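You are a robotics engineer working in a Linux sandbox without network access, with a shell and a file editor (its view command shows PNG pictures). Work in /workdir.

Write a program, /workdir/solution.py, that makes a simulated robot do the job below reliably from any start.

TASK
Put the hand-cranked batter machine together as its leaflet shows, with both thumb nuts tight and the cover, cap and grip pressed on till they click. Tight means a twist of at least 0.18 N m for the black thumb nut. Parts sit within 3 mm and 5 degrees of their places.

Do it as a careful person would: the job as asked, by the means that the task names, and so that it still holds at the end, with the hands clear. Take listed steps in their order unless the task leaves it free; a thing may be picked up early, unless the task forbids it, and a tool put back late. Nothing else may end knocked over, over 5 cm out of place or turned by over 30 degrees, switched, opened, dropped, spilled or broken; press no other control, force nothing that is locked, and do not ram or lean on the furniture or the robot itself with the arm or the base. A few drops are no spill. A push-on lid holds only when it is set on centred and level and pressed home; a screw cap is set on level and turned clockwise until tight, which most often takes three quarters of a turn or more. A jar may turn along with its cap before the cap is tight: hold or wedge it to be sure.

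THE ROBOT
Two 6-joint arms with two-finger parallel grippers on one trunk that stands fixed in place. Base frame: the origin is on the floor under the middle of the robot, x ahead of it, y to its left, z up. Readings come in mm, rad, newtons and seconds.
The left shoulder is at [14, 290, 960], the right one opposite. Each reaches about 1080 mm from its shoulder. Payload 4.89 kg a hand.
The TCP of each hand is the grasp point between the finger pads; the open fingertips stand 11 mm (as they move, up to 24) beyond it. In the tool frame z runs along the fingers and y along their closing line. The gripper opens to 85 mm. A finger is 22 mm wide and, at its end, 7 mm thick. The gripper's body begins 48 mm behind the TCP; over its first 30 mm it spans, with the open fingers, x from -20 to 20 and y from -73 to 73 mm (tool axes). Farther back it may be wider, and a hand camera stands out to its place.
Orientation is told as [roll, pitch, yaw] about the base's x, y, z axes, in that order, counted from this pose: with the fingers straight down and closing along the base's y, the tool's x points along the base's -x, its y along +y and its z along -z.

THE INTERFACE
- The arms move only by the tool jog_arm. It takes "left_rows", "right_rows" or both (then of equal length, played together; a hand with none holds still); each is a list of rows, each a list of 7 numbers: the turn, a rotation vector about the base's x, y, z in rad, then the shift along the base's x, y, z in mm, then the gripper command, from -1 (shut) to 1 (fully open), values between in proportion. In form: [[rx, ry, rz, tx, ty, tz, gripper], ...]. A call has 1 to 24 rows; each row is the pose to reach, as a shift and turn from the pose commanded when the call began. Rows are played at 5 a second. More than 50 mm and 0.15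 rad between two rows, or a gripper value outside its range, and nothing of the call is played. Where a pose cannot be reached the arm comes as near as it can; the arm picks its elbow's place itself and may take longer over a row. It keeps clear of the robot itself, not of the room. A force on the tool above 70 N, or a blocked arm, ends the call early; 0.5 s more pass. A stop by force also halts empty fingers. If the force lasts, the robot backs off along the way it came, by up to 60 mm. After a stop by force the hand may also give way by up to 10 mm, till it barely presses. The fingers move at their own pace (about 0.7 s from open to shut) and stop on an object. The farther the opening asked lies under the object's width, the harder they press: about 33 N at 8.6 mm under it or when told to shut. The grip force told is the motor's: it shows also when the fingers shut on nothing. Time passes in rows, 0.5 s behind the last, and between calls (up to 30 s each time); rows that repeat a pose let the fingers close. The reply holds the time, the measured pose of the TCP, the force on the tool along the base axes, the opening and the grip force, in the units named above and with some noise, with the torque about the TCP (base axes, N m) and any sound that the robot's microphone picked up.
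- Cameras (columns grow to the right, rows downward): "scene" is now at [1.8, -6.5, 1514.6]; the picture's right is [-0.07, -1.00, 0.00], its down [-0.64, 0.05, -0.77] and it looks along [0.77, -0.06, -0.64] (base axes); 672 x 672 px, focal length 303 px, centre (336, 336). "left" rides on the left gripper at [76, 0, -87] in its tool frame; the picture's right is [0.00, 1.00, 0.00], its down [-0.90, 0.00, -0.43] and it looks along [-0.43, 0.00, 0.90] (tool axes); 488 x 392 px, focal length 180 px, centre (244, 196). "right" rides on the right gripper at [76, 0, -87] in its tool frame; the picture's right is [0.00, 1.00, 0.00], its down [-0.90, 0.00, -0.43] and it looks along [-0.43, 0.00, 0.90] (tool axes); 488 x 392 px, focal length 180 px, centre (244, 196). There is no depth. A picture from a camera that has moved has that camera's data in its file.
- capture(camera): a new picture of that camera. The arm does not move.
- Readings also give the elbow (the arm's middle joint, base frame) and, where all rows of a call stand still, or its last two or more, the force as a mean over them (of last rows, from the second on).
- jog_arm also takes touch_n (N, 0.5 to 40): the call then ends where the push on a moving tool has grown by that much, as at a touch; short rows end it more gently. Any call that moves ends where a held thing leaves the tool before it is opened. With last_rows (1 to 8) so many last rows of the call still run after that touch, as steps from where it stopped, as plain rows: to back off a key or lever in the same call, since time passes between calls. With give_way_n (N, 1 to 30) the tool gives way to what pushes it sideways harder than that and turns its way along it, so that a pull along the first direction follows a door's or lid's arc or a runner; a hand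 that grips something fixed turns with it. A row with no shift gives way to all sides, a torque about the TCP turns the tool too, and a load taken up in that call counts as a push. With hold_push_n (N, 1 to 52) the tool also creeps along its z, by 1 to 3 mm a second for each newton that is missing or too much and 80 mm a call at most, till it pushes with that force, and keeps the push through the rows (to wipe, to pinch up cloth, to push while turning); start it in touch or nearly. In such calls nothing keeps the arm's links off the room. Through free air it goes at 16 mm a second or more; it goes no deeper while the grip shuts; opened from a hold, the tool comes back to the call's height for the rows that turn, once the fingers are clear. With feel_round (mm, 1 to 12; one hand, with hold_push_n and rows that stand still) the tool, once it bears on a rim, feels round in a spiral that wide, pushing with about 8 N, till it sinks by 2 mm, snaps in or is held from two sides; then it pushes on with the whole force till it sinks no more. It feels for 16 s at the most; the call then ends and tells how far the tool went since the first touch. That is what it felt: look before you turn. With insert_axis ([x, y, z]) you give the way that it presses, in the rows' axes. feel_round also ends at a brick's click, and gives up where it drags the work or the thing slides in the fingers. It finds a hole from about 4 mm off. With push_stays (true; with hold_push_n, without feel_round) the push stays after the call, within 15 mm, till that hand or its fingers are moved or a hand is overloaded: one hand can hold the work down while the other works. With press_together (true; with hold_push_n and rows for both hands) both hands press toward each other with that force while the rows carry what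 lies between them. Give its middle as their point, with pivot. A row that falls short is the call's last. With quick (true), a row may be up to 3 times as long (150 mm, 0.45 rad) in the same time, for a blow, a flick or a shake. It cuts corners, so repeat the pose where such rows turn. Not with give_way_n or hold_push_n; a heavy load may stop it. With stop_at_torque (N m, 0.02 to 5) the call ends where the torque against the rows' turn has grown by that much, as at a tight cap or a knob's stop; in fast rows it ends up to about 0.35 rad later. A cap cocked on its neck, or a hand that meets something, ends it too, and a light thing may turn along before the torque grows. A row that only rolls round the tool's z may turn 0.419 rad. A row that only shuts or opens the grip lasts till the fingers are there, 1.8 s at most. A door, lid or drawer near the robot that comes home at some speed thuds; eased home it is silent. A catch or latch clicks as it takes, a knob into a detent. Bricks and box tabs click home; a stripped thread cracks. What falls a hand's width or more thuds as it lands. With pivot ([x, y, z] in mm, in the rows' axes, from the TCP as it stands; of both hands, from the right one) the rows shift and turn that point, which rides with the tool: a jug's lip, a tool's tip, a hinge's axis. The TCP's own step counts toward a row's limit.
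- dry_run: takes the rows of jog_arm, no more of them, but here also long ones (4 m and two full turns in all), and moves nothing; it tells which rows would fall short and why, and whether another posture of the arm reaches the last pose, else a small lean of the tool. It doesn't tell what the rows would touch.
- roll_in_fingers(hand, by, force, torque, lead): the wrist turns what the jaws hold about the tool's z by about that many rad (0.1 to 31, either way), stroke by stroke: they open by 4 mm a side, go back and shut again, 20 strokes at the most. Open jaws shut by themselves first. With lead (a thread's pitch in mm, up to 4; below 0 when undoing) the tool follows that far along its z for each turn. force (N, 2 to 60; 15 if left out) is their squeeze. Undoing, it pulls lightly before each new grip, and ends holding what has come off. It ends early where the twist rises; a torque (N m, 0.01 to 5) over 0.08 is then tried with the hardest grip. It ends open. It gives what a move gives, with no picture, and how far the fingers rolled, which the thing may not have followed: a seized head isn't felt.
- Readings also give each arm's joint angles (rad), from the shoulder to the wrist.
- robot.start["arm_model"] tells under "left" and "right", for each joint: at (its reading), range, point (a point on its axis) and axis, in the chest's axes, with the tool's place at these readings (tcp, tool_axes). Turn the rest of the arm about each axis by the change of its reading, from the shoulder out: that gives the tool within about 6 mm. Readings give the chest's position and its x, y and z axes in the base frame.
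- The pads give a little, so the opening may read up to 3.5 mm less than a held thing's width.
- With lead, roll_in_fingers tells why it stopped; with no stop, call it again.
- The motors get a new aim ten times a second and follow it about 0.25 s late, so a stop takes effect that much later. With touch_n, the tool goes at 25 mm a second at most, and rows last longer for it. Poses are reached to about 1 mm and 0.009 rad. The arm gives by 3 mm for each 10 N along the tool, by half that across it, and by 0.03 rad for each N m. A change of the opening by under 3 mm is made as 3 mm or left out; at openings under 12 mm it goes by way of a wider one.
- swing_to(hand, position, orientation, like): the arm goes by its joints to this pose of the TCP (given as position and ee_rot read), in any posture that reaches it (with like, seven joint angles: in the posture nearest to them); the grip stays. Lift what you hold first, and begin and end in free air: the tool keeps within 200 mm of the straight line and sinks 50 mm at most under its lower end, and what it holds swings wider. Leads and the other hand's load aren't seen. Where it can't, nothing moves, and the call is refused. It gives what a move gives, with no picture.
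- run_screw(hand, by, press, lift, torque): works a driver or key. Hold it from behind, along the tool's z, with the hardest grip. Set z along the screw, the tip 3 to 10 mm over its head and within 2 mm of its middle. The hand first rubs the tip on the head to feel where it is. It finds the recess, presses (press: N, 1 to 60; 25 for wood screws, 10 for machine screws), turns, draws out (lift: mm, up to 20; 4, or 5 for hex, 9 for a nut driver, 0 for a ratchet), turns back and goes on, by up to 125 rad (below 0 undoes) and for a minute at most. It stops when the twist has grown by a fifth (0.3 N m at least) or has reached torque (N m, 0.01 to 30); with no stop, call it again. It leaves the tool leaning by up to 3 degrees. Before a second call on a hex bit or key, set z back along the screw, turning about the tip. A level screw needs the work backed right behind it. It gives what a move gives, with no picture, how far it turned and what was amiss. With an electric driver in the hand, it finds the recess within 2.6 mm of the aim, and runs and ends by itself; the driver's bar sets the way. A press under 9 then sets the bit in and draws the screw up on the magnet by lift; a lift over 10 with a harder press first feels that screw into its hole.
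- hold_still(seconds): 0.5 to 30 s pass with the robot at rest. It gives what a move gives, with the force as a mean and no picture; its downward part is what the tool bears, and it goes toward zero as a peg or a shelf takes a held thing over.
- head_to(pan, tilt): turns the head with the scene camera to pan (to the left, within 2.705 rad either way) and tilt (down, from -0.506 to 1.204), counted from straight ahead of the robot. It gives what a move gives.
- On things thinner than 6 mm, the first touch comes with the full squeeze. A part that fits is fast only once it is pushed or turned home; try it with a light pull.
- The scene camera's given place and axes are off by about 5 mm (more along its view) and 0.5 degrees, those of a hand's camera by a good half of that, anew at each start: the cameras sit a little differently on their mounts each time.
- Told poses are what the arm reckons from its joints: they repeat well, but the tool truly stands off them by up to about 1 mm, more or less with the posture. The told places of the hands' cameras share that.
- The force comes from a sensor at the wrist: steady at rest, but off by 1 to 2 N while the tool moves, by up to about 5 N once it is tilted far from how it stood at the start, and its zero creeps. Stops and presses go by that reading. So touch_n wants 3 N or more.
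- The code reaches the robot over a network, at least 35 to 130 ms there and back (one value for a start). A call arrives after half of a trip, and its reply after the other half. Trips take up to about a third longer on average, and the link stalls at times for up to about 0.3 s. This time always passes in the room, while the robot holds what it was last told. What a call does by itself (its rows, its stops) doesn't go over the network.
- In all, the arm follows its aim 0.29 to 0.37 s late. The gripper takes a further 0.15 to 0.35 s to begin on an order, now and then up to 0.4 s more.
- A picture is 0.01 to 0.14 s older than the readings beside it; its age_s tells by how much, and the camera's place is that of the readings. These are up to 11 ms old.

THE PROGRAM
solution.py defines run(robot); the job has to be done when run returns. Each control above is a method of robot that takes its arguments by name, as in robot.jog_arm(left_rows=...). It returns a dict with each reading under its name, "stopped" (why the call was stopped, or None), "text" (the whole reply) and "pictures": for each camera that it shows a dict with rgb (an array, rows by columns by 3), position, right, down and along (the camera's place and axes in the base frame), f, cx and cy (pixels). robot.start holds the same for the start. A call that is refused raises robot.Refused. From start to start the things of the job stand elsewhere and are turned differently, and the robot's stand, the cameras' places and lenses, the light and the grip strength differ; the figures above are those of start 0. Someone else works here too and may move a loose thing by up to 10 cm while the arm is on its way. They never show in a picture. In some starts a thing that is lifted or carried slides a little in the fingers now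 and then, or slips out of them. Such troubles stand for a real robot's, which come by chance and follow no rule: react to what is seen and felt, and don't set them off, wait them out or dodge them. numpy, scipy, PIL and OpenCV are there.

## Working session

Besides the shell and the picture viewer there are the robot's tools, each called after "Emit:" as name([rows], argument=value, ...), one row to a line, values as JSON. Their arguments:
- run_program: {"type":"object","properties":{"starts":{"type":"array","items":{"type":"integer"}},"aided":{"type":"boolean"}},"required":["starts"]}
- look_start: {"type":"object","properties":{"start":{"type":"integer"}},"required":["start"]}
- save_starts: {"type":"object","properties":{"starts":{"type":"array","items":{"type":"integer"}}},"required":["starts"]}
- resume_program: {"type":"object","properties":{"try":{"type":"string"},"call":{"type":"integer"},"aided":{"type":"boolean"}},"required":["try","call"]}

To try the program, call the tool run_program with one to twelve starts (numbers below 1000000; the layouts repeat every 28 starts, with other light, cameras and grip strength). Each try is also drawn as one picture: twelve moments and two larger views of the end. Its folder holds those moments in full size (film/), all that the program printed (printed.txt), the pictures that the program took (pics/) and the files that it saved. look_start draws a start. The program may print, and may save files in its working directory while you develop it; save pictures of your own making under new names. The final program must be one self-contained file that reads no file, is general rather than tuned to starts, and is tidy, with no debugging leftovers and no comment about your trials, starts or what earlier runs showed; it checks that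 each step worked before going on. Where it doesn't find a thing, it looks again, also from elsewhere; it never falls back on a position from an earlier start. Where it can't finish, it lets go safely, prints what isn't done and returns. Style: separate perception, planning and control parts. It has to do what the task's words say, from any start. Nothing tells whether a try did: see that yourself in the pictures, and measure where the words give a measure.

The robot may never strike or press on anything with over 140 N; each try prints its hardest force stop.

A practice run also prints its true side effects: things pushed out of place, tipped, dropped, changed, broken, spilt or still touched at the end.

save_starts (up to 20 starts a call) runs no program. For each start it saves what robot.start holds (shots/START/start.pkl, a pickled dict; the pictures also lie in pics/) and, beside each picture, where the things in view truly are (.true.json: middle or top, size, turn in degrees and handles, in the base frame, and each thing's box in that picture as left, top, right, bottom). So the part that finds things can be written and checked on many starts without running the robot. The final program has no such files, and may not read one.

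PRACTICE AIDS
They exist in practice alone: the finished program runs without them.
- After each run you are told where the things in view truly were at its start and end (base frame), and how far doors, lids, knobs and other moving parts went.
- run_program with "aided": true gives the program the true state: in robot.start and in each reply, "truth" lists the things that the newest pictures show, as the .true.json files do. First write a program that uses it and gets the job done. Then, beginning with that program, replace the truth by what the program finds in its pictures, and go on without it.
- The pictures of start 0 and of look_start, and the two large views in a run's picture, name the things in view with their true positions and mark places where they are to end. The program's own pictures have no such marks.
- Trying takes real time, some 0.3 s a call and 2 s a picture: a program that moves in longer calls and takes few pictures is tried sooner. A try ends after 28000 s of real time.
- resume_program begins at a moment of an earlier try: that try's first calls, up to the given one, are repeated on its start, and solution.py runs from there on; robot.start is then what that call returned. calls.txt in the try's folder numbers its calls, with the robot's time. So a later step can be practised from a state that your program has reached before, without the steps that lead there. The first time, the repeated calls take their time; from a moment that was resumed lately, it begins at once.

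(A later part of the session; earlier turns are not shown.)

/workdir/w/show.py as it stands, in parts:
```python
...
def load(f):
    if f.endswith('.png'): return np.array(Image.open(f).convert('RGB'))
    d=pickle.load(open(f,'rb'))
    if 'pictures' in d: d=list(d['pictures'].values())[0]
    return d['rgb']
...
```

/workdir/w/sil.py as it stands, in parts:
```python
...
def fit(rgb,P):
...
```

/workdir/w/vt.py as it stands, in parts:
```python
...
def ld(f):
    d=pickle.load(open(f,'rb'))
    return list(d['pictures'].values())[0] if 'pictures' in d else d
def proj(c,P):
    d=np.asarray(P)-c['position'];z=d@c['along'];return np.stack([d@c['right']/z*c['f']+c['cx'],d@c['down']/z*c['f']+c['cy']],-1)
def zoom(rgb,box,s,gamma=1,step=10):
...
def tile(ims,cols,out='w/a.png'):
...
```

View /workdir/w/a.png

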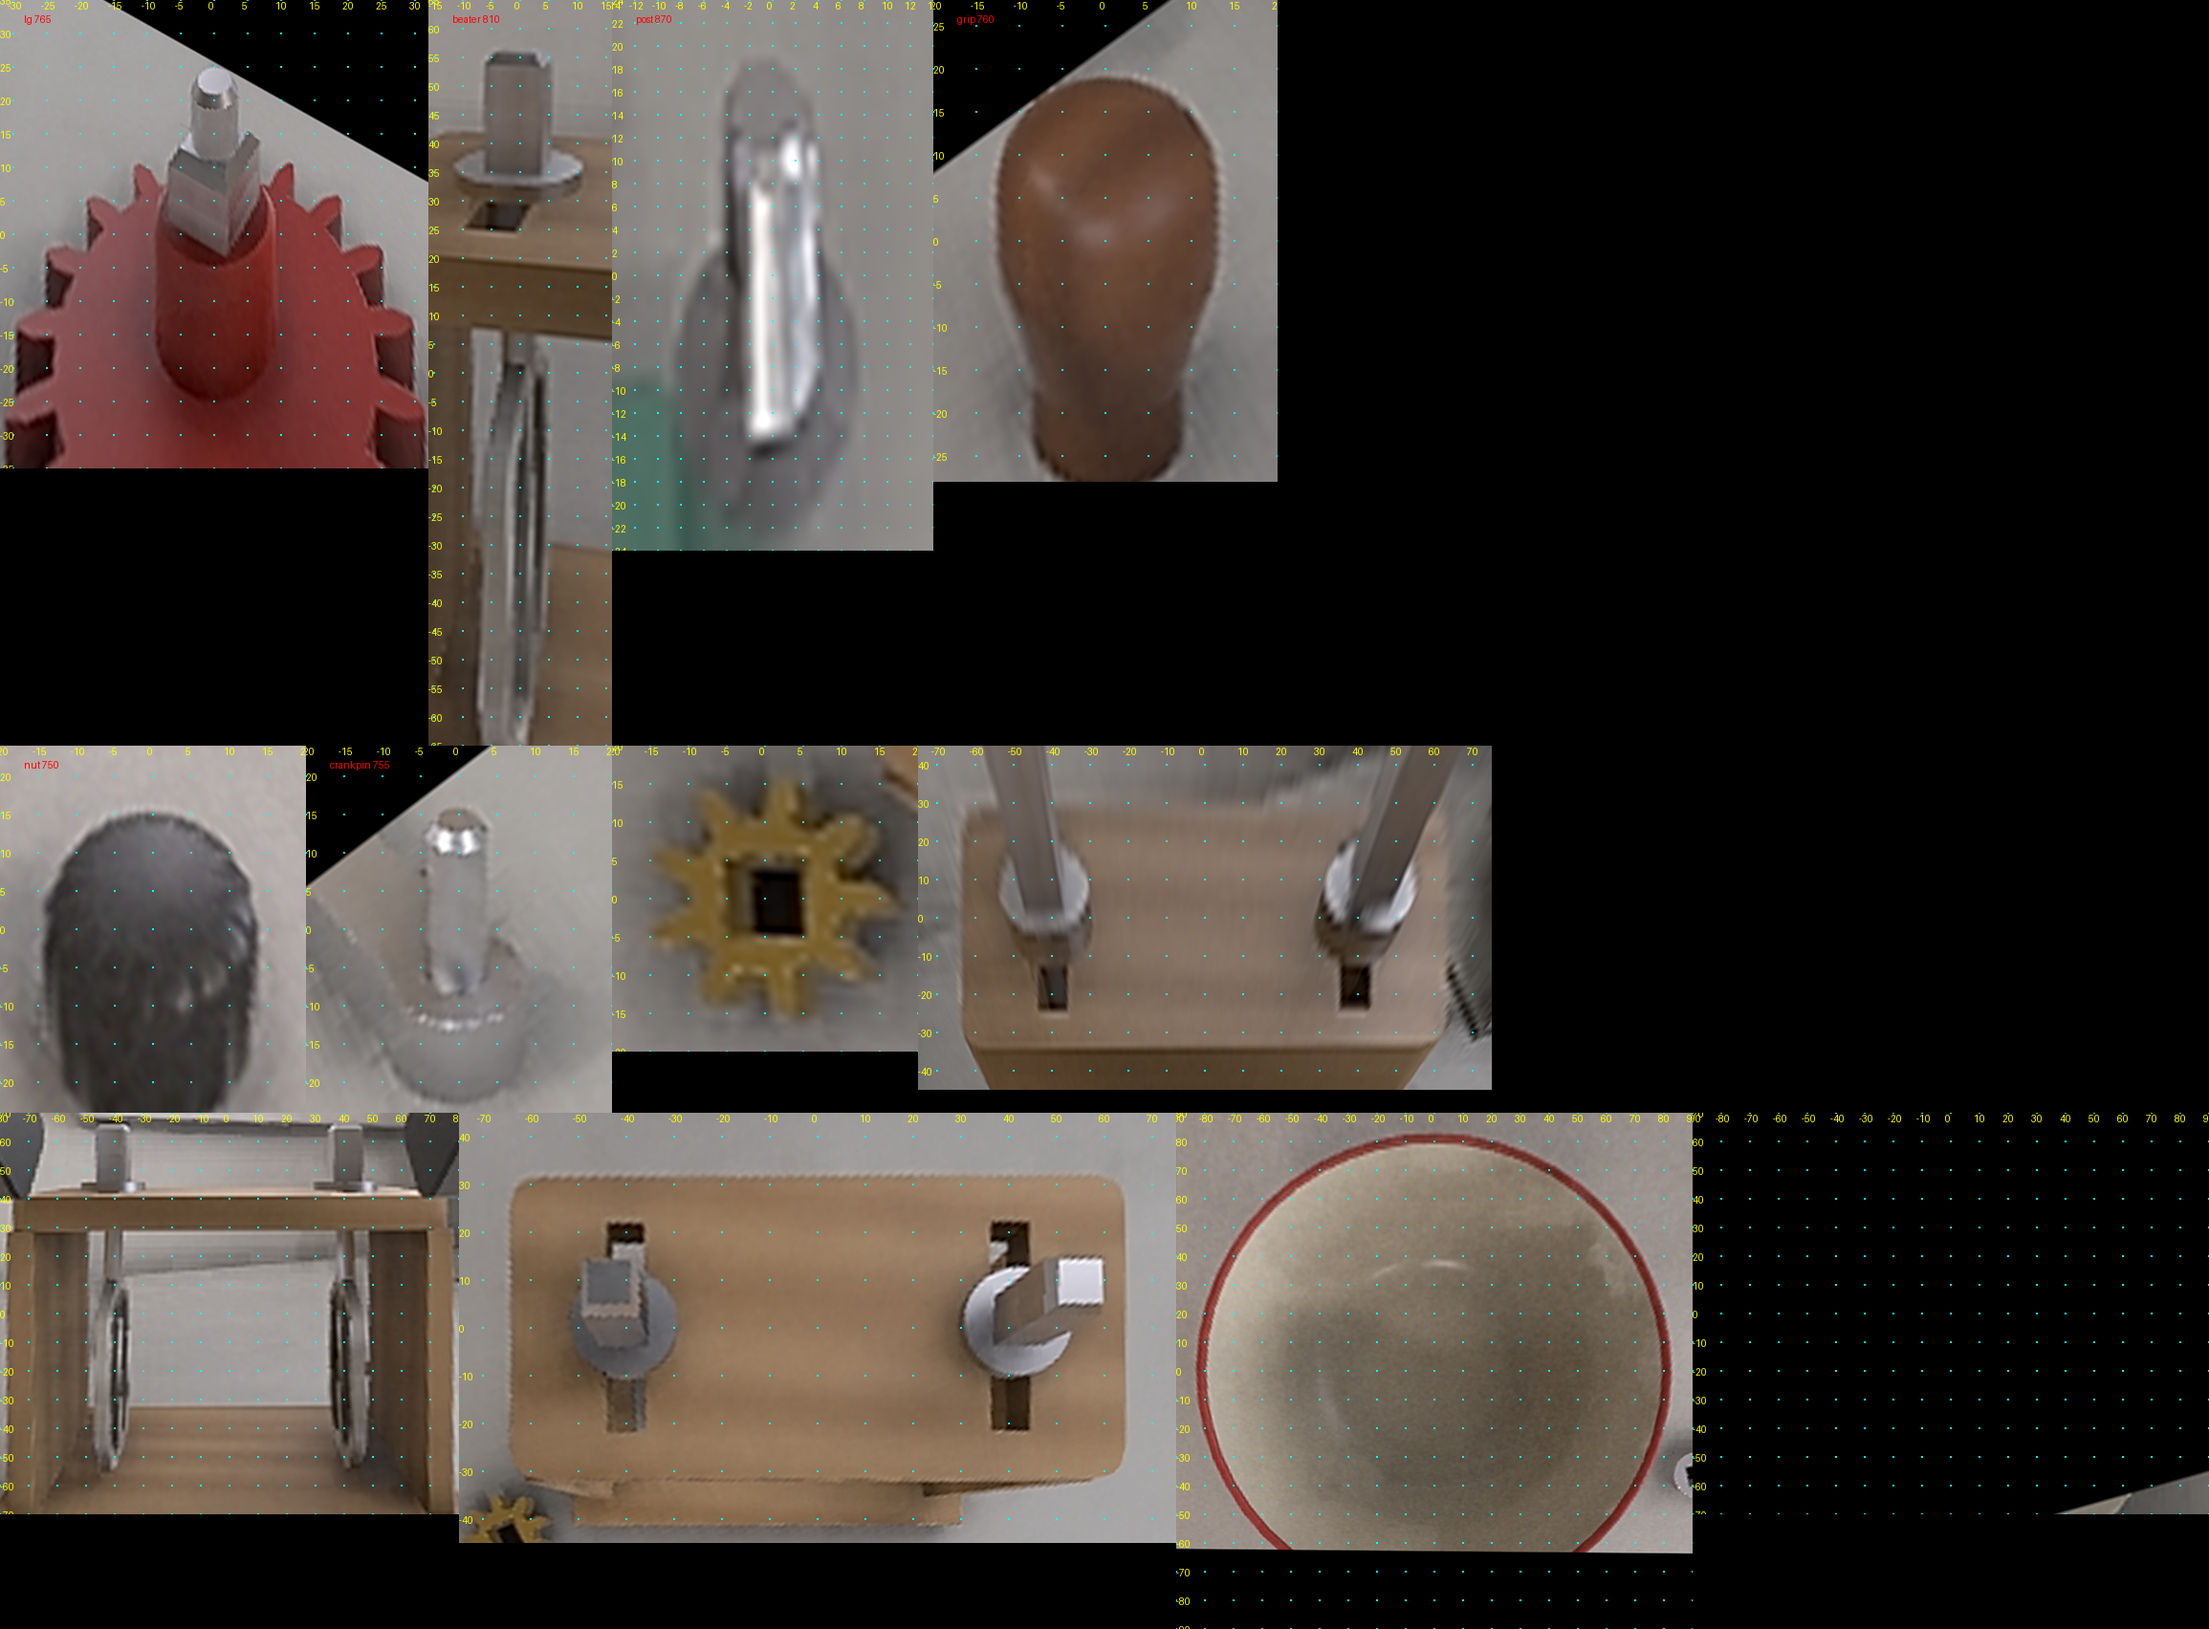

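```bash
cd /workdir; mkdir -p src; python3 - <<'EOF'
import numpy as np
P=np.load('w/sil.npy')
for a in P.reshape(-1,6): print('    ['+', '.join('%.2f'%x for x in a)+'],')
import sys; sys.path.insert(0,'w')
from sil import *
np.set_printoptions(precision=2,suppress=True,linewidth=150)
for n in('lf00','lf03'):
    im=ld(f'runs/004_start0/{n}.pkl')['rgb']
    for c in range(3): print(n,c,fit(im[...,c:c+1],np.load('w/sil.npy'))[0]*[1,1,1,57.3,57.3,57.3,1])
# straightness of the table edge
for n in ('nut1','crank0','lg1'):
    g=ld(f'runs/004_start0/{n}.pkl')['rgb'].astype('f');g=ndi.gaussian_filter(g[...,2]-g[...,0],(1,6));d=np.gradient(g,axis=0)
    xs=np.arange(8,481,8);y0=np.argmax(d[5:90].sum(1))+5;ys=[]
    for x in xs:
        j=np.argmax(d[y0-6:y0+7,x])+y0-6;a,b,c=d[j-1:j+2,x];ys.append(j+.5*(a-c)/(a-2*b+c))
    print(n,np.polyfit((xs-244)/244,ys,2))
EOF
```

```text
    [11.94, -72.01, -54.07, 11.94, -73.69, -40.79],
    [7.28, -65.75, -32.58, 7.28, -60.81, -30.78],
    [7.14, -55.73, -21.45, 7.14, -55.65, -3.65],
    [10.73, -49.18, 1.59, 10.73, -49.15, 7.57],
    [11.02, -48.00, 8.02, 11.02, -42.56, 7.72],
    [7.36, -42.50, 11.30, -4.66, -42.50, 11.31],
    [-10.64, -42.50, 7.39, -10.67, -42.50, -23.98],
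    [16.75, -30.78, -46.82, 16.75, -21.06, -58.17],
    [10.74, -14.79, -48.14, 10.73, -8.21, -48.14],
    [11.57, -7.14, -48.77, 8.46, -0.84, -48.77],
    [22.69, -36.43, -57.86, 22.69, -27.84, -67.28],
    [-12.14, -58.65, -56.70, -12.14, -60.56, -40.72],
lf00 0 [ 1.07 -1.41  2.8   0.05  0.1   0.23  0.02]
lf00 1 [ 1.07 -1.41  2.8   0.05  0.1   0.23  0.02]
lf00 2 [ 1.07 -1.41  2.8   0.05  0.1   0.23  0.02]
lf03 0 [-1.85 -0.3   2.91  0.   -0.34  0.07  0.06]
lf03 1 [-1.84 -0.3   2.91  0.   -0.34  0.07  0.06]
lf03 2 [-1.84 -0.3   2.91  0.   -0.34  0.07  0.06]
nut1 [ 0.26 -1.21 73.86]
crank0 [-3.02 -1.31 19.52]
lg1 [-0.12  0.22 68.69]
```

```bash
cd /workdir; ls src w; python3 - <<'EOF'
import sys; sys.path.insert(0,'w')
from sil import *
np.set_printoptions(precision=1,suppress=True,linewidth=170)
for n,y0 in (('crank0',21),('crank2',101),('nut1',75)):
    g=ld(f'runs/004_start0/{n}.pkl')['rgb'].astype('f');g=ndi.gaussian_filter(g,(.8,6,0));d=np.linalg.norm(np.gradient(g,axis=0),axis=2)
    xs=np.arange(8,481,20);ys=[]
    for x in xs:
        j=np.argmax(d[y0-6:y0+7,x])+y0-6;a,b,c=d[j-1:j+2,x];ys.append(j+.5*(a-c)/(a-2*b+c))
    print(n,np.array(ys))
EOF
```

```text
src:

w:
a.png
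all.txt
b.png
c.png
d.png
lf0.png
lf1.png
lf2.png
lib0.py
m0.png
m1.png
show.py
sil.npy
sil.py
sil2.py
t1.py
t2.py
t3.py
t4.py
vt.py
crank0 [18.1 19.3 23.8 20.9 25.6 19.  24.1 16.1 19.9 25.9 25.5 15.1 26.6 17.7 25.1 25.8 19.5 19.  16.8 23.8 24.3 27.3 24.1 17. ]
crank2 [102.7 102.6 102.4 102.3 102.1 101.9 101.7 101.7 101.5 101.5 101.4 101.3 101.  100.8 100.6 100.6 100.5 100.4 100.2 100.3  99.9  99.6  99.5  99.5]
nut1 [75.2 75.1 75.  74.9 74.8 74.6 74.5 74.5 74.3 74.3 74.3 74.1 73.9 73.8 73.7 73.7 73.6 73.5 73.5 73.3 73.2 73.3 73.1 73. ]
```

```bash
cd /workdir; cat > src/a_geometry.py <<'EOF'
"""Puts the hand-cranked batter machine together as its leaflet shows.

Lengths are in mm, angles in rad and forces in N. A pose is a 4 x 4 matrix in the base frame.
The parts of the file: geometry, perception, planning, control and the job itself.
"""
import itertools

import cv2
import numpy as np
from scipy import ndimage
from scipy.spatial.transform import Rotation

# ======================================================================================
# Geometry: poses, and the shapes of the parts and of the hand
# ======================================================================================

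DEG = np.pi / 180
UP = np.array([0.0, 0.0, 1.0])


def pose(x=0.0, y=0.0, z=0.0, yaw=0.0):
    c, s = np.cos(yaw), np.sin(yaw)
    return np.array([[c, -s, 0, x], [s, c, 0, y], [0, 0, 1, z], [0, 0, 0, 1.0]])


def motion(shift=(0, 0, 0), turn=(0, 0, 0)):
    result = np.eye(4)
    result[:3, :3] = Rotation.from_rotvec(turn).as_matrix()
    result[:3, 3] = shift
    return result


def inverse(frame):
    return np.linalg.inv(frame)


def carry(frame, points):
    return np.asarray(points, float) @ frame[:3, :3].T + frame[:3, 3]


def raised(frame, height):
    return pose(z=height) @ frame


def at_height(frame, height):
    return raised(frame, height - frame[2, 3])


def turn_between(start, end):
    return Rotation.from_matrix(end[:3, :3] @ start[:3, :3].T).as_rotvec()


def distance(first, second):
    return float(np.linalg.norm(first[:3, 3] - second[:3, 3]))


def yaw_of(frame):
    return float(np.arctan2(frame[1, 0], frame[0, 0]))


def tilt_of(frame):
    return float(np.arccos(np.clip(frame[2, 2], -1, 1)))


def wrap(angle, period=2 * np.pi):
    return (angle + period / 2) % period - period / 2


def unit(vectors):
    return vectors / (np.linalg.norm(vectors, axis=-1, keepdims=True) + 1e-12)


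def arc(radius, x=0.0, y=0.0, first=0.0, last=352.5, count=48):
    angles = np.linspace(first, last, count) * DEG
    return np.c_[x + radius * np.cos(angles), y + radius * np.sin(angles)]


def mirrored(quarter):
    """A whole outline from its first quadrant."""
    half = np.r_[quarter, quarter[::-1] * [-1, 1]]
    return np.r_[half, -half]


def oblong(length, width, corner=0.0, x=0.0):
    return mirrored(arc(corner, length / 2 - corner, width / 2 - corner, 0, 90, 4)) + [x, 0]


def cog(teeth, flank):
    """A gear's outline, with a tooth on the x axis; the flank lists (radius, half thickness)."""
    tooth = [(r, -np.arcsin(h / r)) for r, h in flank] + [(r, np.arcsin(h / r)) for r, h in flank[::-1]]
    return np.array([[r * np.cos(a + 2 * np.pi * k / teeth), r * np.sin(a + 2 * np.pi * k / teeth)]
                     for k in range(teeth) for r, a in tooth])


def prism(colour, low, high, *outlines, step=0.5):
    """Slices (height, colour, is a top face, outlines) of a solid with upright walls."""
    heights = np.linspace(low, high, int(np.ceil((high - low) / step)) + 1)
    return [(z, colour, z == heights[-1], outlines) for z in heights]


def turned(colour, profile, x=0.0, step=0.5, flat_top=True, section=arc):
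    """Slices of a solid whose profile lists (height, radius)."""
    heights, radii = np.array(profile, float).T
    levels = np.linspace(heights[0], heights[-1], int(np.ceil((heights[-1] - heights[0]) / step)) + 1)
    return [(z, colour, flat_top and z == levels[-1], (section(np.interp(z, heights, radii)) + [x, 0],))
            for z in levels]


def square(half):
    return oblong(2 * half, 2 * half)


def both_sides(solid, x):
    return solid(x) + solid(-x)


POST_X, SLOT_X, CRANK_LENGTH = 104.0, 40.5, 54.0
BASE_TOP, SHOULDER, STUD_TOP = 14.0, 122.0, 146.0
PLATE, COLLAR, HEAD_TOP, BLADE, HOLDER_TOP = 10.0, 3.0, 23.0, 92.0, 104.0
HUB_TOP, CRANK_TOP = 28.0, 10.0

KEYHOLE = mirrored(np.r_[arc(7.25, 0, 0, 0, 56.5, 8), [[4, 22]]])
BRIDGE_OUTLINE = mirrored(np.r_[arc(16, POST_X, 0, 0, 90, 7), [[64.8, 16]], arc(22, 43, 15, 30, 90, 3)])
COVER_OUTLINE = mirrored(np.r_[arc(21, SLOT_X, 0, 0, 90, 12), arc(34.3, 0, 0, 37.8, 90, 12)])
CRANK_OUTLINE = np.r_[arc(12, 0, 0, 38.7, 321.3, 36), arc(9, CRANK_LENGTH, 0, -123.6, 123.6, 28)]

# Each shape stands on z = 0, but for the beater, which hangs from the underside of its collar.
SHAPES = {
    "stand": prism("green", 0, BASE_TOP, oblong(244, 132, 30))
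    + prism("steel", BASE_TOP, 21, arc(51.3), arc(47.3))
    + both_sides(lambda x: turned("steel", [(BASE_TOP, 12), (19, 8)], x)
                 + turned("mirror", [(19.5, 8), (SHOULDER - 1, 8)], x, step=1.5, flat_top=False)
                 + turned("steel", [(SHOULDER - 0.5, 8), (SHOULDER, 8)], x)
                 + turned("steel", [(SHOULDER, 4), (STUD_TOP - 1.5, 4), (STUD_TOP, 3)], x), POST_X),
    "bowl": turned("cream", [(0, 45), (6, 45), (20, 61), (40, 72), (65, 78), (88, 80)], step=2, flat_top=False)
    + prism("red", 89.5, 91.5, arc(81, count=120, last=357), arc(77.5, count=120, last=357))[:-1],
    "bridge": prism("green", 0, PLATE, BRIDGE_OUTLINE, KEYHOLE + [SLOT_X, 0], KEYHOLE - [SLOT_X, 0],
                    arc(4.5, POST_X), arc(4.5, -POST_X))
    + turned("steel", [(PLATE, 4), (19.5, 4), (21, 3)]),
    "nut": turned("black", [(0, 13.5), (14, 13.5), (16, 11), (17, 5)], flat_top=False),
    "holder": prism("wood", 0, 8, oblong(144, 84), step=1)
    + both_sides(lambda x: prism("wood", 8, 94, oblong(8, 60, x=x), step=1), 61)
    + prism("wood", 94, HOLDER_TOP, oblong(128, 64, 6), KEYHOLE + [SLOT_X, 0], KEYHOLE - [SLOT_X, 0]),
    "beater": prism("mirror", -BLADE, -32, oblong(4, 40), step=2)
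    + turned("mirror", [(-32, 4), (-0.5, 4)], step=2, flat_top=False)
    + turned("steel", [(0.1, 11), (COLLAR, 11)])
    + turned("steel", [(COLLAR, 5), (HEAD_TOP - 1.5, 5), (HEAD_TOP, 4)], section=square),
    "small gear": prism("gold", 0, 12, cog(9, [(9.6, 1.8), (13, 1.7), (16, 0.5)]), square(5.3)),
    "large gear": prism("red", 0, 12, cog(18, [(23.2, 1.9), (26.5, 1.7), (29.5, 0.6)]))
    + turned("red", [(12, 9), (HUB_TOP, 9)])
    + turned("steel", [(HUB_TOP, 5), (37, 5), (38.5, 4)], section=square)
    + turned("steel", [(38.5, 3.5), (47.5, 3.5), (49, 2.5)]),
    "cover": prism("clear", 0, 27.5, COVER_OUTLINE, arc(10)),
    "crank": prism("steel", 0, CRANK_TOP, CRANK_OUTLINE, square(5.3))
    + turned("steel", [(CRANK_TOP, 4), (28.5, 4), (30, 3)], CRANK_LENGTH),
    "cap": turned("red", [(0, 10), (10, 10), (13, 7.5), (14, 3)], flat_top=False),
    "grip": turned("brown", [(0, 9), (4, 9), (8, 8.5), (18, 12), (25, 13), (31, 11.5), (35, 7), (36, 3)],
                   flat_top=False),
}


class Part:
    def __init__(self, kind, frame):
        self.kind, self.pose = kind, frame

    def at(self, frame):
        return Part(self.kind, frame)


def finger_shift(width):
    """How far a finger stands (along the tool's y and z) from where it is when wide open."""
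    across = width / 2 - 42.5
    return np.array([across, np.sqrt(57.1 ** 2 - (37.6 + across) ** 2) - 43.0])


def fingertip(width):
    return 11.3 + finger_shift(width)[1]


def hand_links(width):
    """The gripper as convex plates: (half extent along the tool's x, corners in its y and z)."""
    shift = finger_shift(width)
    swing = np.arctan2(43.0 + shift[1], 37.6 + shift[0]) - np.arctan2(43.0, 37.6)
    knee = [30.6, -83.2] + pose(yaw=swing)[:2, :2] @ [31.5, -3.8]

    def link(radius, *joints):
        return np.concatenate([arc(radius, *joint, 0, 315, 8) for joint in joints])

    inner, outer = shift + [50.3, -33.7], shift + [68.2, -39.7]
    finger = [(11.0, shift + [[42.5, -26.5], [50, -26.5], [50, 11.3], [42.5, 11.3]]),
              (7.5, shift + [[50, -34], [56, -34], [56, -2], [50, 2]]),
              (7.5, link(6.5, inner, outer)),
              (19.5, link(6.5, inner, (12.7, -76.7))),
              (13.5, link(6.5, outer, knee))]
    palm = (20.0, np.array([[-16, -48], [16, -48], [38, -62], [38, -80], [-38, -80], [-38, -62.0]]))
    return [palm] + [(half, corners * [side, 1]) for half, corners in finger for side in (1, -1)]


EOF
cat > src/b_vision.py <<'EOF'
# ======================================================================================
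# Perception: pictures, the hand cameras' mounts, and shapes fitted to the edges seen
# ======================================================================================

# Each surface's redness and yellowness, as shares of the table's brightness.
TINTS = {"table": (0, 0), "steel": (0, 0), "mirror": (0, 0), "black": (0, 0), "green": (-0.29, 0),
         "red": (0.6, 0.3), "gold": (0.15, 0.42), "wood": (0.3, 0.38), "brown": (0.29, 0.29),
         "cream": (0.05, 0.17), "clear": (-0.06, -0.09)}

NOMINAL_MOUNT = motion((76.2, 0, -86.2), (0, -25.49 * DEG, 0)) @ pose(yaw=90 * DEG)

# Straight edges in the outline of one half of the open gripper: both ends, in the tool frame.
GRIPPER_EDGES = np.array([
    [11.94, -72.01, -54.07, 11.94, -73.69, -40.79], [7.28, -65.75, -32.58, 7.28, -60.81, -30.78],
    [7.14, -55.73, -21.45, 7.14, -55.65, -3.65], [10.73, -49.18, 1.59, 10.73, -49.15, 7.57],
    [11.02, -48.00, 8.02, 11.02, -42.56, 7.72], [7.36, -42.50, 11.30, -4.66, -42.50, 11.31],
    [-10.64, -42.50, 7.39, -10.67, -42.50, -23.98], [16.75, -30.78, -46.82, 16.75, -21.06, -58.17],
    [10.74, -14.79, -48.14, 10.73, -8.21, -48.14], [11.57, -7.14, -48.77, 8.46, -0.84, -48.77],
    [22.69, -36.43, -57.86, 22.69, -27.84, -67.28], [-12.14, -58.65, -56.70, -12.14, -60.56, -40.72],
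]).reshape(-1, 2, 3)


def sample(image, pixels):
    """The image's values at an array of (column, row) places, of shape (a, b, 2)."""
    return cv2.remap(image, pixels.astype(np.float32), None, cv2.INTER_LINEAR, borderMode=cv2.BORDER_REPLICATE)


class View:
    """A picture with its camera's pose, as channels of brightness, redness and yellowness."""

    def __init__(self, picture, mount=None, width=None):
        self.f = picture["f"]
        self.centre = np.array([picture["cx"], picture["cy"]]) - 0.5
        self.camera = np.eye(4)
        self.camera[:3] = np.c_[picture["right"], picture["down"], picture["along"], picture["position"]]
        rgb = np.asarray(picture["rgb"], np.float32)
        self.free = np.ones(rgb.shape[:2], np.uint8)
        if mount is not None:
            self.tool = self.camera @ inverse(NOMINAL_MOUNT)
            self.camera = self.tool @ mount
            self.mask_gripper(width)
        self.free = cv2.erode(self.free, np.ones((5, 5), np.uint8), borderValue=0)
        self.rgb = rgb / self.white(rgb)
        mix = np.float32([[1 / 3, 1, 0.5], [1 / 3, -1, 0.5], [1 / 3, 0, -1]])
        self.channels = self.rgb @ mix
        self.slopes = [ndimage.gaussian_filter(self.channels, (0.8, 0.8, 0), order=order)
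                       for order in ((0, 1, 0), (1, 0, 0))]

    def mask_gripper(self, width):
        for half, corners in hand_links(width):
            points = [(x, *corner) for corner in corners for x in (half, -half)]
            pixels = np.round(self.project(carry(self.tool, points))).astype(np.int32)
            cv2.fillConvexPoly(self.free, cv2.convexHull(pixels), 0)

    def white(self, rgb):
        """The colour of the grey table top: the commonest tint among the brighter pixels."""
        pixels = cv2.blur(rgb, (5, 5))[::4, ::4][self.free[::4, ::4] > 0] + 1
        pixels = pixels[pixels.min(1) >= np.percentile(pixels.min(1), 50)]
        return np.median(pixels, axis=0)

    def project(self, points):
        local = (points - self.camera[:3, 3]) @ self.camera[:3, :3]
        return local[..., :2] / np.maximum(local[..., 2:], 5.0) * self.f + self.centre

    def rays(self, pixels):
        flat = (np.asarray(pixels, float) - self.centre) / self.f
        return np.concatenate([flat, np.ones_like(flat[..., :1])], -1) @ self.camera[:3, :3].T

    def on_plane(self, pixels, height, frame=np.eye(4)):
        """Where these pixels' rays reach a height of the frame, in that frame."""
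        eye = carry(inverse(frame), self.camera[:3, 3])
        rays = self.rays(pixels) @ frame[:3, :3]
        return eye + rays * ((height - eye[2]) / np.minimum(rays[..., 2], -1e-3))[..., None]

    def shows(self, pixels):
        limit = np.array(self.free.shape[::-1]) - 1
        index = np.clip(np.round(pixels), 0, limit).astype(int)
        return self.free[index[..., 1], index[..., 0]] > 0


def peaks(profiles, offsets, pull=0.0):
    """The place and height of the best peak in each row; pull favours those near the middle."""
    inner = profiles[:, 1:-1]
    is_peak = (inner >= profiles[:, :-2]) & (inner > profiles[:, 2:]) & (inner > 0)
    best = np.argmax(is_peak * inner / (1 + pull * offsets[1:-1] ** 2), axis=1)
    rows = np.arange(len(best))
    before, top, after = (profiles[rows, best + k] for k in range(3))
    fraction = np.clip(0.5 * (before - after) / np.minimum(before - 2 * top + after, -1e-9), -1, 1)
    return offsets[best + 1] + fraction * (offsets[1] - offsets[0]), top * is_peak[rows, best]


def robust_solve(misses, weights, spread, softness, start):
    """The parameters, each held near zero by its spread, that make the misses (pixels) least."""
    scaled = start / spread
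    for _ in range(6):
        now = misses(scaled * spread)
        slopes = np.array([misses((scaled + 1e-3 * e) * spread) - now for e in np.eye(len(spread))]) / 1e-3
        trust = weights / (1 + (now / softness) ** 2)
        scaled = scaled - np.linalg.solve((slopes * trust) @ slopes.T + np.eye(len(spread)),
                                          slopes @ (trust * now) + scaled)
    return scaled * spread


def find_mount(picture):
    """The camera's true pose in the tool frame, from the open gripper's outline; and its support."""
    view = View(picture)
    view.camera = NOMINAL_MOUNT
    bright = np.asarray(picture["rgb"], np.float32).max(2)
    edges = np.r_[GRIPPER_EDGES, GRIPPER_EDGES[:, ::-1] * [1, -1, 1]]
    along = np.repeat(edges[:, 1] - edges[:, 0], 10, axis=0)
    points = np.repeat(edges[:, 0], 10, axis=0) + along * np.tile(np.linspace(0.05, 0.95, 10), len(edges))[:, None]
    tangents = unit(view.project(points + 0.01 * along) - view.project(points))
    normals = tangents[:, ::-1] * [1, -1]

    shifts = np.array(list(itertools.product(np.arange(-12, 12.1, 1.5), repeat=3)))
    pixels = view.project(points - shifts[:, None])
    contrast = sample(bright, pixels + 3 * normals) - sample(bright, pixels - 3 * normals)
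    error = np.r_[shifts[np.argmax(np.clip(contrast, 0, 60).sum(1))], np.zeros(4)]

    def outline(values):
        view.camera = motion(NOMINAL_MOUNT[:3, 3] + values[:3], values[3:6])
        view.camera[:3, :3] = view.camera[:3, :3] @ NOMINAL_MOUNT[:3, :3]
        return view.project(points) + values[6] * normals

    def misses(values):
        return ((outline(values) - seen) * normals).sum(1)

    for reach in (5, 3, 3):
        offsets = np.arange(-reach, reach + 0.1, 0.25)
        lines = outline(error)[:, None] + normals[:, None] * offsets[:, None]
        profiles = sum(sample(bright, lines + k * tangents[:, None]) for k in (-0.7, 0, 0.7)) / 3
        found, strength = peaks(ndimage.gaussian_filter1d(profiles, 2.8, axis=1, order=1), offsets)
        seen = outline(error) + normals * found[:, None]
        error = robust_solve(misses, 10 * np.clip(strength / 5, 0, 1), np.array([5, 5, 5, 0.005, 0.005, 0.005, 0.3]),
                             reach / 12, error)
    support = np.mean((np.abs(misses(error)) < 0.4) & (strength > 1))
    return view.camera, support


class Edges:
    """The edges that a part would show in a view, with the other parts before and behind it."""

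    FINE = 3

    def __init__(self, view, part, others=(), most=700):
        self.view = view
        self.points, self.normals = np.zeros((0, 3)), np.zeros((0, 2))
        self.contrast, self.colours = np.zeros((0, 3)), np.zeros(0, str)
        slices = self.stack(part, others)
        own = np.concatenate([np.concatenate(s[5]) for s in slices if s[1] == 0])
        corner = np.maximum(np.floor(own.min(0)) - 4, 0)
        size = (np.minimum(np.ceil(own.max(0)) + 4, view.free.shape[::-1]) - corner).astype(int) * self.FINE
        if size.min() > 8 * self.FINE:
            order = np.zeros(size[::-1], np.uint16)
            for number, piece in enumerate(slices, 1):
                cv2.fillPoly(order, [np.round((line - corner) * self.FINE * 16).astype(np.int32) for line in piece[5]],
                             number, shift=4)
            self.trace(order, corner, slices, part, most)

    def stack(self, part, others):
        """All slices from the bottom up, in which order they hide each other from above."""
        slices = []
        for owner, each in enumerate([part, *others]):
            for z, colour, is_top, outlines in SHAPES[each.kind]:
                if colour != "clear" or owner == 0:
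                    origin = each.pose[:3, 3] + z * each.pose[:3, 2]
                    lines = [self.view.project(origin + line @ each.pose[:3, :2].T) for line in outlines]
                    slices.append((origin[2], owner, z, colour, is_top, lines))
        return sorted(slices, key=lambda piece: piece[0])

    def trace(self, order, corner, slices, part, most):
        names = list(TINTS)
        owner = np.array([-1] + [s[1] for s in slices])
        height = np.array([0.0] + [s[2] for s in slices])
        colour = np.array([0] + [names.index(s[3]) for s in slices])
        face = (2 * colour + [False, *(s[4] for s in slices)] + 32 * (owner == 0)).astype(np.uint8)
        faces, rim = face[order], 3 * self.FINE
        inside = np.zeros(order.shape, bool)
        inside[rim:-rim, rim:-rim] = True
        over = np.zeros(order.shape, bool)
        for axis, way in itertools.product((0, 1), (1, -1)):
            over |= (np.roll(faces, way, axis) != faces) & (np.roll(order, way, axis) < order)
        rows, cols = np.nonzero(over & inside & (faces >= 32))
        visible = np.nonzero(self.view.shows(np.c_[cols, rows] / self.FINE + corner))[0]
        chosen = np.random.default_rng(0).permutation(visible)[:min(most, len(visible) // 2)]
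        rows, cols = rows[chosen], cols[chosen]

        disc = np.array([p for p in itertools.product(range(-3, 4), repeat=2) if np.hypot(*p) < 3.3])
        alike = faces[rows[:, None] + disc[:, 1], cols[:, None] + disc[:, 0]] == faces[rows, cols][:, None]
        normals = unit(-(alike @ disc.astype(float)))

        def beside(pixels):
            step = np.round(normals * pixels * self.FINE).astype(int)
            return order[rows + step[:, 1], cols + step[:, 0]]

        front, back, farther, within = order[rows, cols], beside(0.7), beside(2), beside(-2)
        tints = np.array([(-1.0 * (name == "black"), *TINTS[name]) for name in names])
        contrast = tints[colour[front]] - tints[colour[back]]
        tinted = np.linalg.norm(contrast, axis=1) > 0.15
        alone = (face[farther] == face[back]) & (face[within] == face[front])
        outer = (owner[back] != 0) & (owner[farther] != 0)
        mirror = names.index("mirror")
        keep = ((alone | outer | tinted & (colour[farther] == colour[back])) & (face[back] != face[front])
                & (colour[front] != mirror) & (colour[back] != mirror))
        pixels = np.c_[cols, rows][keep] / self.FINE + corner
        self.points = self.view.on_plane(pixels, height[front[keep]], part.pose)
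        self.normals = normals[keep]
        self.contrast = (unit(contrast) * tinted[:, None])[keep]
        self.colours = np.array(names)[colour[front[keep]]]

    def strength(self, pixels):
        """How much the picture has the expected edge at these places: a row for each edge point."""
        slope = sum(sample(self.view.slopes[k], pixels) * self.normals[:, k, None, None] for k in (0, 1))
        expected = (slope * self.contrast[:, None]).sum(2)
        any_kind = np.linalg.norm(slope * [0.7, 1, 1], axis=2)
        return np.where(self.contrast.any(1)[:, None], expected, any_kind) * self.view.shows(pixels)

    def pixels(self, frame):
        return self.view.project(carry(frame, self.points))

    def match(self, frame, reach):
        """Finds the picture's edge next to each edge point."""
        offsets = np.arange(-reach - 0.5, reach + 0.6, 0.5)
        start = self.pixels(frame)
        found, strength = peaks(self.strength(start[:, None] + self.normals[:, None] * offsets[:, None]),
                                offsets, pull=2 / reach ** 2)
        self.seen = start + self.normals * found[:, None]
        self.weights = np.clip((strength - 0.008) / 0.04, 0, 1)

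    def misses(self, frame):
        return ((self.pixels(frame) - self.seen) * self.normals).sum(1)


def search(view, part, others, reach, yaws=(0.0,), axes=(0, 1)):
    """The best pose within reach along two of the part's axes, and among these turns; and its score."""
    step = distance(view.camera, part.pose) / view.f
    steps = np.arange(-np.ceil(reach / step), np.ceil(reach / step) + 1) * step
    shifts = np.array(list(itertools.product(steps, repeat=2))) @ part.pose[:3, list(axes)].T
    best = (part.pose, 0.0)
    for yaw in yaws:
        frame = part.pose @ pose(yaw=yaw)
        edges = Edges(view, part.at(frame), others, most=300)
        if len(edges.points) >= 15:
            strength = edges.strength(view.project(carry(frame, edges.points)[:, None] + shifts))
            scores = np.tanh(strength / 0.06).mean(0)
            if scores.max() > best[1]:
                best = (motion(shifts[np.argmax(scores)]) @ frame, float(scores.max()))
    return best


def refine(views, part, others, spread, reaches=(3, 2, 1.5)):
    """Fits the pose to the edges; the spread tells how free each of its six ways is.

    Gives the pose and the share of the edges that the pictures bear out.
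    """
    spread = np.r_[np.maximum(spread, 1e-6), 0.15]
    error = np.zeros(7)

    def frame(values):
        return part.pose @ motion(values[:3], values[3:6])

    def misses(values):
        return np.concatenate([edges.misses(frame(values)) for edges in sets]) + values[6]

    for reach in reaches:
        sets = [Edges(view, part.at(frame(error)), others) for view in views]
        sets = [edges for edges in sets if len(edges.points) >= 15]
        if not sets:
            return part.pose, 0.0
        for edges in sets:
            edges.match(frame(error), reach)
        weights = np.concatenate([edges.weights for edges in sets])
        error = robust_solve(misses, weights, spread, reach / 3, error)
    return frame(error), float(np.mean((np.abs(misses(error)) < 0.8) & (weights > 0.15)))


EOF
cat > w/dev.py <<'EOF'
import sys,glob,pickle,time,json,os
sys.path.insert(0,'/workdir/w')
from PIL import Image,ImageDraw
from vt import ld,tile
for _f in sorted(glob.glob('/workdir/src/[a-e]*.py')): exec(compile(open(_f).read(),_f,'exec'))
np.set_printoptions(precision=2,suppress=True,linewidth=170)
def overlay(view,part,others=(),size=480,label='',pad=8):
    e=Edges(view,part,others,most=3000);px=e.pixels(part.pose)
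    if not len(px): px=np.array([[0,0],[487,391]])
    c=(px.min(0)+px.max(0))/2;h=(px.max(0)-px.min(0)).max()/2+pad;s=size/2/h
    M=np.array([[s,0,size/2-c[0]*s],[0,s,size/2-c[1]*s]])
    im=Image.fromarray(cv2.warpAffine((np.clip(view.rgb*.65,0,1)**.8*255).astype('u1'),M,(size,size),flags=cv2.INTER_CUBIC));d=ImageDraw.Draw(im)
    for p,k in zip(px,e.contrast.any(1)):
        x,y=M@[*p,1];d.point((round(x),round(y)),fill=(0,255,255) if k else (255,0,255))
    d.text((2,2),label,fill=(255,255,0));return im
def fmt(T): return '%.2f %.2f %.2f yaw %.2f tilt %.2f'%(*T[:3,3],yaw_of(T)/DEG,tilt_of(T)/DEG)
EOF
cat > w/t5.py <<'EOF'
exec(open('w/dev.py').read())
G=lambda n:ld(f'runs/004_start0/{n}.pkl')
t=time.time();ML,s=find_mount(G('lf00'));MR,s2=find_mount(G('lf03'));print(ML[:3,3]-NOMINAL_MOUNT[:3,3],s,MR[:3,3]-NOMINAL_MOUNT[:3,3],s2,time.time()-t)
cases=[('large gear',(645,-322,740,-113),'lg0 lg1 lg2 grip2',MR),('small gear',(679,-235,740,-64),'sg0 sg1 lg0 grip0 nut1',MR),('grip',(658,-161,740,0),'grip0 grip2 sg1 nut0',MR),('nut',(670,-82,740,0),'nut0 nut1 grip0 stand1',MR),
('cover',(758,-367,740,-90),'cover0 cover3 beat2 beat4 beat5',MR),('crank',(652.3,131.8,740,-77),'crank0 crank1 crank2 bowl0 bowl1',ML),('bridge',(933,213,752,-92),'bridge4 bridge0 bridge1 bridge2 bridge3',ML),
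('stand',(796,-32,740,-87),'stand1 stand0 post0 post1',MR),('bowl',(708,271,740,0),'bowl1 bowl0',ML),('holder',(902,-360,740,-112),'beat2 beat0 beat4 beat5',MR),('beater',(917,-322,844,-112),'beat1 beat0 beat2 beat3 beat5',MR),('cap',(909,-112,740,0),'post0 post1 stand0 beat0',MR)]
ims=[]
for kind,(x,y,z,yaw),names,M in cases:
    for i,n in enumerate(names.split()):
        t=time.time();v=View(G(n),M,85);p=Part(kind,pose(x,y,z,yaw*DEG));oth=[Part('holder',pose(902,-359.5,740,-112*DEG))] if kind=='beater' else []
        T,sc=search(v,p,oth,15 if kind=='cap' else 3)
        T,sup=refine([v],p.at(T),oth,[5,5,0,0,0,0 if kind in('nut','grip','cap','bowl') else .1])
        T2,sup2=refine([v],p.at(T),oth,[5,5,5,0,0,0 if kind in('nut','grip','cap','bowl') else .1])
        print(kind,n,fmt(T)[:-10],'sc %.2f sup %.2f |'%(sc,sup),fmt(T2)[:-10],'%.2f t %.1f'%(sup2,time.time()-t))
        if i==0: ims.append(overlay(v,p.at(T2),oth,label=n))
tile(ims,4)
EOF
python3 w/t5.py
```

```text
[ 1.07 -1.44  2.81] 0.8125 [-1.85 -0.3   2.91] 0.8333333333333334 0.2167057991027832
large gear lg0 646.19 -326.13 740.00 yaw -112.92 sc 0.15 sup 0.10 | 646.00 -325.96 748.46 yaw -113.42 0.11 t 0.1
large gear lg1 641.18 -323.85 740.00 yaw -113.73 sc 0.24 sup 0.21 | 642.22 -323.67 736.46 yaw -113.48 0.21 t 0.1
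large gear lg2 640.64 -321.99 740.00 yaw -113.46 sc 0.20 sup 0.30 | 641.69 -322.02 737.67 yaw -113.47 0.30 t 0.1
large gear grip2 644.83 -321.99 740.00 yaw -113.23 sc 0.23 sup 0.47 | 644.29 -320.65 741.04 yaw -113.33 0.52 t 0.1
small gear sg0 677.76 -239.83 740.00 yaw -65.16 sc 0.11 sup 0.10 | 678.29 -239.50 740.35 yaw -66.66 0.14 t 0.0
small gear sg1 677.23 -238.78 740.00 yaw -63.94 sc 0.19 sup 0.13 | 675.06 -238.38 745.65 yaw -64.34 0.16 t 0.0
small gear lg0 682.47 -234.49 740.00 yaw -65.27 sc 0.22 sup 0.25 | 682.41 -234.90 740.76 yaw -64.68 0.31 t 0.0
small gear grip0 682.70 -236.36 740.00 yaw -64.05 sc 0.29 sup 0.23 | 682.58 -236.18 740.39 yaw -63.45 0.22 t 0.0
small gear nut1 681.57 -231.59 740.00 yaw -60.87 sc 0.35 sup 0.28 | 680.76 -229.79 741.56 yaw -59.86 0.31 t 0.0
grip grip0 657.76 -158.94 740.00 yaw -0.00 sc 0.00 sup 0.26 | 657.69 -159.13 738.44 yaw -0.00 0.29 t 0.0
grip grip2 659.94 -158.36 740.00 yaw 0.00 sc 0.00 sup 0.16 | 660.36 -158.50 739.90 yaw 0.00 0.16 t 0.0
grip sg1 658.00 -161.00 740.00 yaw 0.00 sc 0.00 sup 0.00 | 658.00 -161.00 740.00 yaw 0.00 0.00 t 0.0
grip nut0 658.46 -159.20 740.00 yaw -0.00 sc 0.00 sup 0.09 | 658.50 -159.74 739.50 yaw -0.00 0.10 t 0.0
nut nut0 669.62 -80.32 740.00 yaw -0.00 sc 0.00 sup 0.15 | 669.99 -80.40 738.45 yaw -0.00 0.15 t 0.0
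nut nut1 674.64 -81.03 740.00 yaw 0.00 sc 0.00 sup 0.13 | 677.72 -82.41 738.36 yaw 0.00 0.31 t 0.0
nut grip0 671.55 -81.08 740.00 yaw 0.00 sc 0.00 sup 0.08 | 671.50 -80.92 740.27 yaw 0.00 0.09 t 0.0
nut stand1 672.47 -82.82 740.00 yaw -0.00 sc 0.00 sup 0.16 | 672.44 -82.83 739.85 yaw -0.00 0.14 t 0.0
cover cover0 757.81 -367.07 740.00 yaw -90.45 sc 0.47 sup 0.69 | 758.30 -366.99 738.16 yaw -90.48 0.86 t 0.1
cover cover3 758.03 -367.25 740.00 yaw -90.51 sc 0.42 sup 0.54 | 758.03 -366.71 737.95 yaw -90.48 0.85 t 0.1
cover beat2 758.38 -366.71 740.00 yaw -90.56 sc 0.66 sup 0.84 | 757.74 -367.38 737.33 yaw -90.53 0.92 t 0.1
cover beat4 758.85 -367.12 740.00 yaw -90.69 sc 0.49 sup 0.79 | 756.09 -367.15 736.58 yaw -90.55 0.82 t 0.1
cover beat5 758.97 -367.18 740.00 yaw -90.56 sc 0.53 sup 0.82 | 756.43 -367.54 736.77 yaw -90.47 0.80 t 0.1
crank crank0 653.01 132.08 740.00 yaw -77.23 sc 0.53 sup 0.74 | 653.20 132.01 738.60 yaw -77.34 0.80 t 0.0
crank crank1 652.90 132.52 740.00 yaw -77.38 sc 0.47 sup 0.71 | 653.42 132.41 738.64 yaw -77.37 0.73 t 0.0
crank crank2 652.18 131.85 740.00 yaw -77.25 sc 0.52 sup 0.70 | 652.63 131.85 739.36 yaw -77.17 0.73 t 0.0
crank bowl0 653.14 132.37 740.00 yaw -77.50 sc 0.63 sup 0.80 | 652.92 131.92 739.19 yaw -77.36 0.78 t 0.0
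crank bowl1 652.34 132.22 740.00 yaw -77.38 sc 0.85 sup 0.81 | 652.58 131.69 739.18 yaw -77.34 0.81 t 0.0
bridge bridge4 931.87 213.94 752.00 yaw -91.00 sc 0.04 sup 0.14 | 932.90 213.17 750.87 yaw -91.69 0.16 t 0.1
bridge bridge0 931.16 213.50 752.00 yaw -92.83 sc 0.08 sup 0.22 | 931.35 213.53 751.32 yaw -92.86 0.21 t 0.1
bridge bridge1 927.20 209.54 752.00 yaw -91.07 sc 0.05 sup 0.19 | 929.77 211.19 747.57 yaw -91.52 0.22 t 0.1
bridge bridge2 928.51 209.24 752.00 yaw -91.76 sc 0.06 sup 0.09 | 927.86 209.43 752.55 yaw -91.06 0.07 t 0.1
bridge bridge3 928.84 209.80 752.00 yaw -92.13 sc 0.04 sup 0.07 | 927.65 209.58 752.85 yaw -92.14 0.09 t 0.1
stand stand1 792.43 -28.49 740.00 yaw -86.72 sc 0.08 sup 0.17 | 792.31 -29.34 740.76 yaw -86.27 0.12 t 0.1
stand stand0 792.13 -36.68 740.00 yaw -86.67 sc 0.03 sup 0.14 | 791.57 -36.25 739.41 yaw -87.00 0.16 t 0.1
stand post0 792.07 -34.90 740.00 yaw -87.55 sc 0.08 sup 0.14 | 791.88 -34.39 740.31 yaw -87.23 0.15 t 0.1
stand post1 794.27 -33.23 740.00 yaw -85.03 sc 0.00 sup 0.11 | 791.58 -32.16 737.28 yaw -83.63 0.18 t 0.1
bowl bowl1 709.91 270.93 740.00 yaw -0.00 sc 0.00 sup 0.16 | 711.46 270.82 735.21 yaw -0.00 0.43 t 0.1
bowl bowl0 704.66 266.07 740.00 yaw 0.00 sc 0.10 sup 0.16 | 706.96 267.10 743.78 yaw -0.00 0.33 t 0.1
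holder beat2 898.79 -353.54 740.00 yaw -112.01 sc 0.09 sup 0.28 | 898.71 -352.77 740.56 yaw -111.94 0.29 t 0.1
holder beat0 904.68 -364.15 740.00 yaw -111.65 sc 0.10 sup 0.08 | 904.49 -365.14 737.93 yaw -111.89 0.08 t 0.1
holder beat4 901.16 -364.42 740.00 yaw -111.72 sc 0.11 sup 0.11 | 900.98 -364.36 739.46 yaw -111.33 0.12 t 0.1
holder beat5 898.95 -357.84 740.00 yaw -112.00 sc 0.07 sup 0.08 | 898.73 -357.89 739.74 yaw -111.75 0.09 t 0.1
beater beat1 913.49 -318.92 844.00 yaw -113.18 sc 0.11 sup 0.19 | 913.98 -318.91 840.97 yaw -114.01 0.26 t 0.1
beater beat0 918.92 -318.74 844.00 yaw -114.98 sc 0.19 sup 0.25 | 919.72 -318.87 842.11 yaw -118.81 0.24 t 0.1
beater beat2 918.57 -318.93 844.00 yaw -114.91 sc 0.22 sup 0.21 | 912.16 -319.73 850.15 yaw -111.47 0.25 t 0.1
beater beat3 915.54 -325.94 844.00 yaw -115.97 sc 0.10 sup 0.13 | 915.43 -325.52 847.20 yaw -117.78 0.19 t 0.1
beater beat5 919.03 -317.80 844.00 yaw -108.91 sc 0.11 sup 0.22 | 918.40 -317.62 844.14 yaw -105.47 0.20 t 0.1
cap post0 926.58 -97.46 740.00 yaw 0.00 sc 0.28 sup 0.29 | 926.51 -97.40 740.06 yaw -0.00 0.29 t 0.0
cap post1 925.23 -108.45 740.00 yaw 0.00 sc 0.24 sup 0.26 | 925.38 -108.52 740.17 yaw 0.00 0.28 t 0.0
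cap stand0 925.13 -110.70 740.00 yaw 0.00 sc 0.25 sup 0.20 | 924.86 -111.21 740.12 yaw 0.00 0.22 t 0.0
cap beat0 892.33 -123.37 740.00 yaw -0.00 sc 0.19 sup 0.12 | 892.11 -123.35 740.05 yaw -0.00 0.13 t 0.0
```

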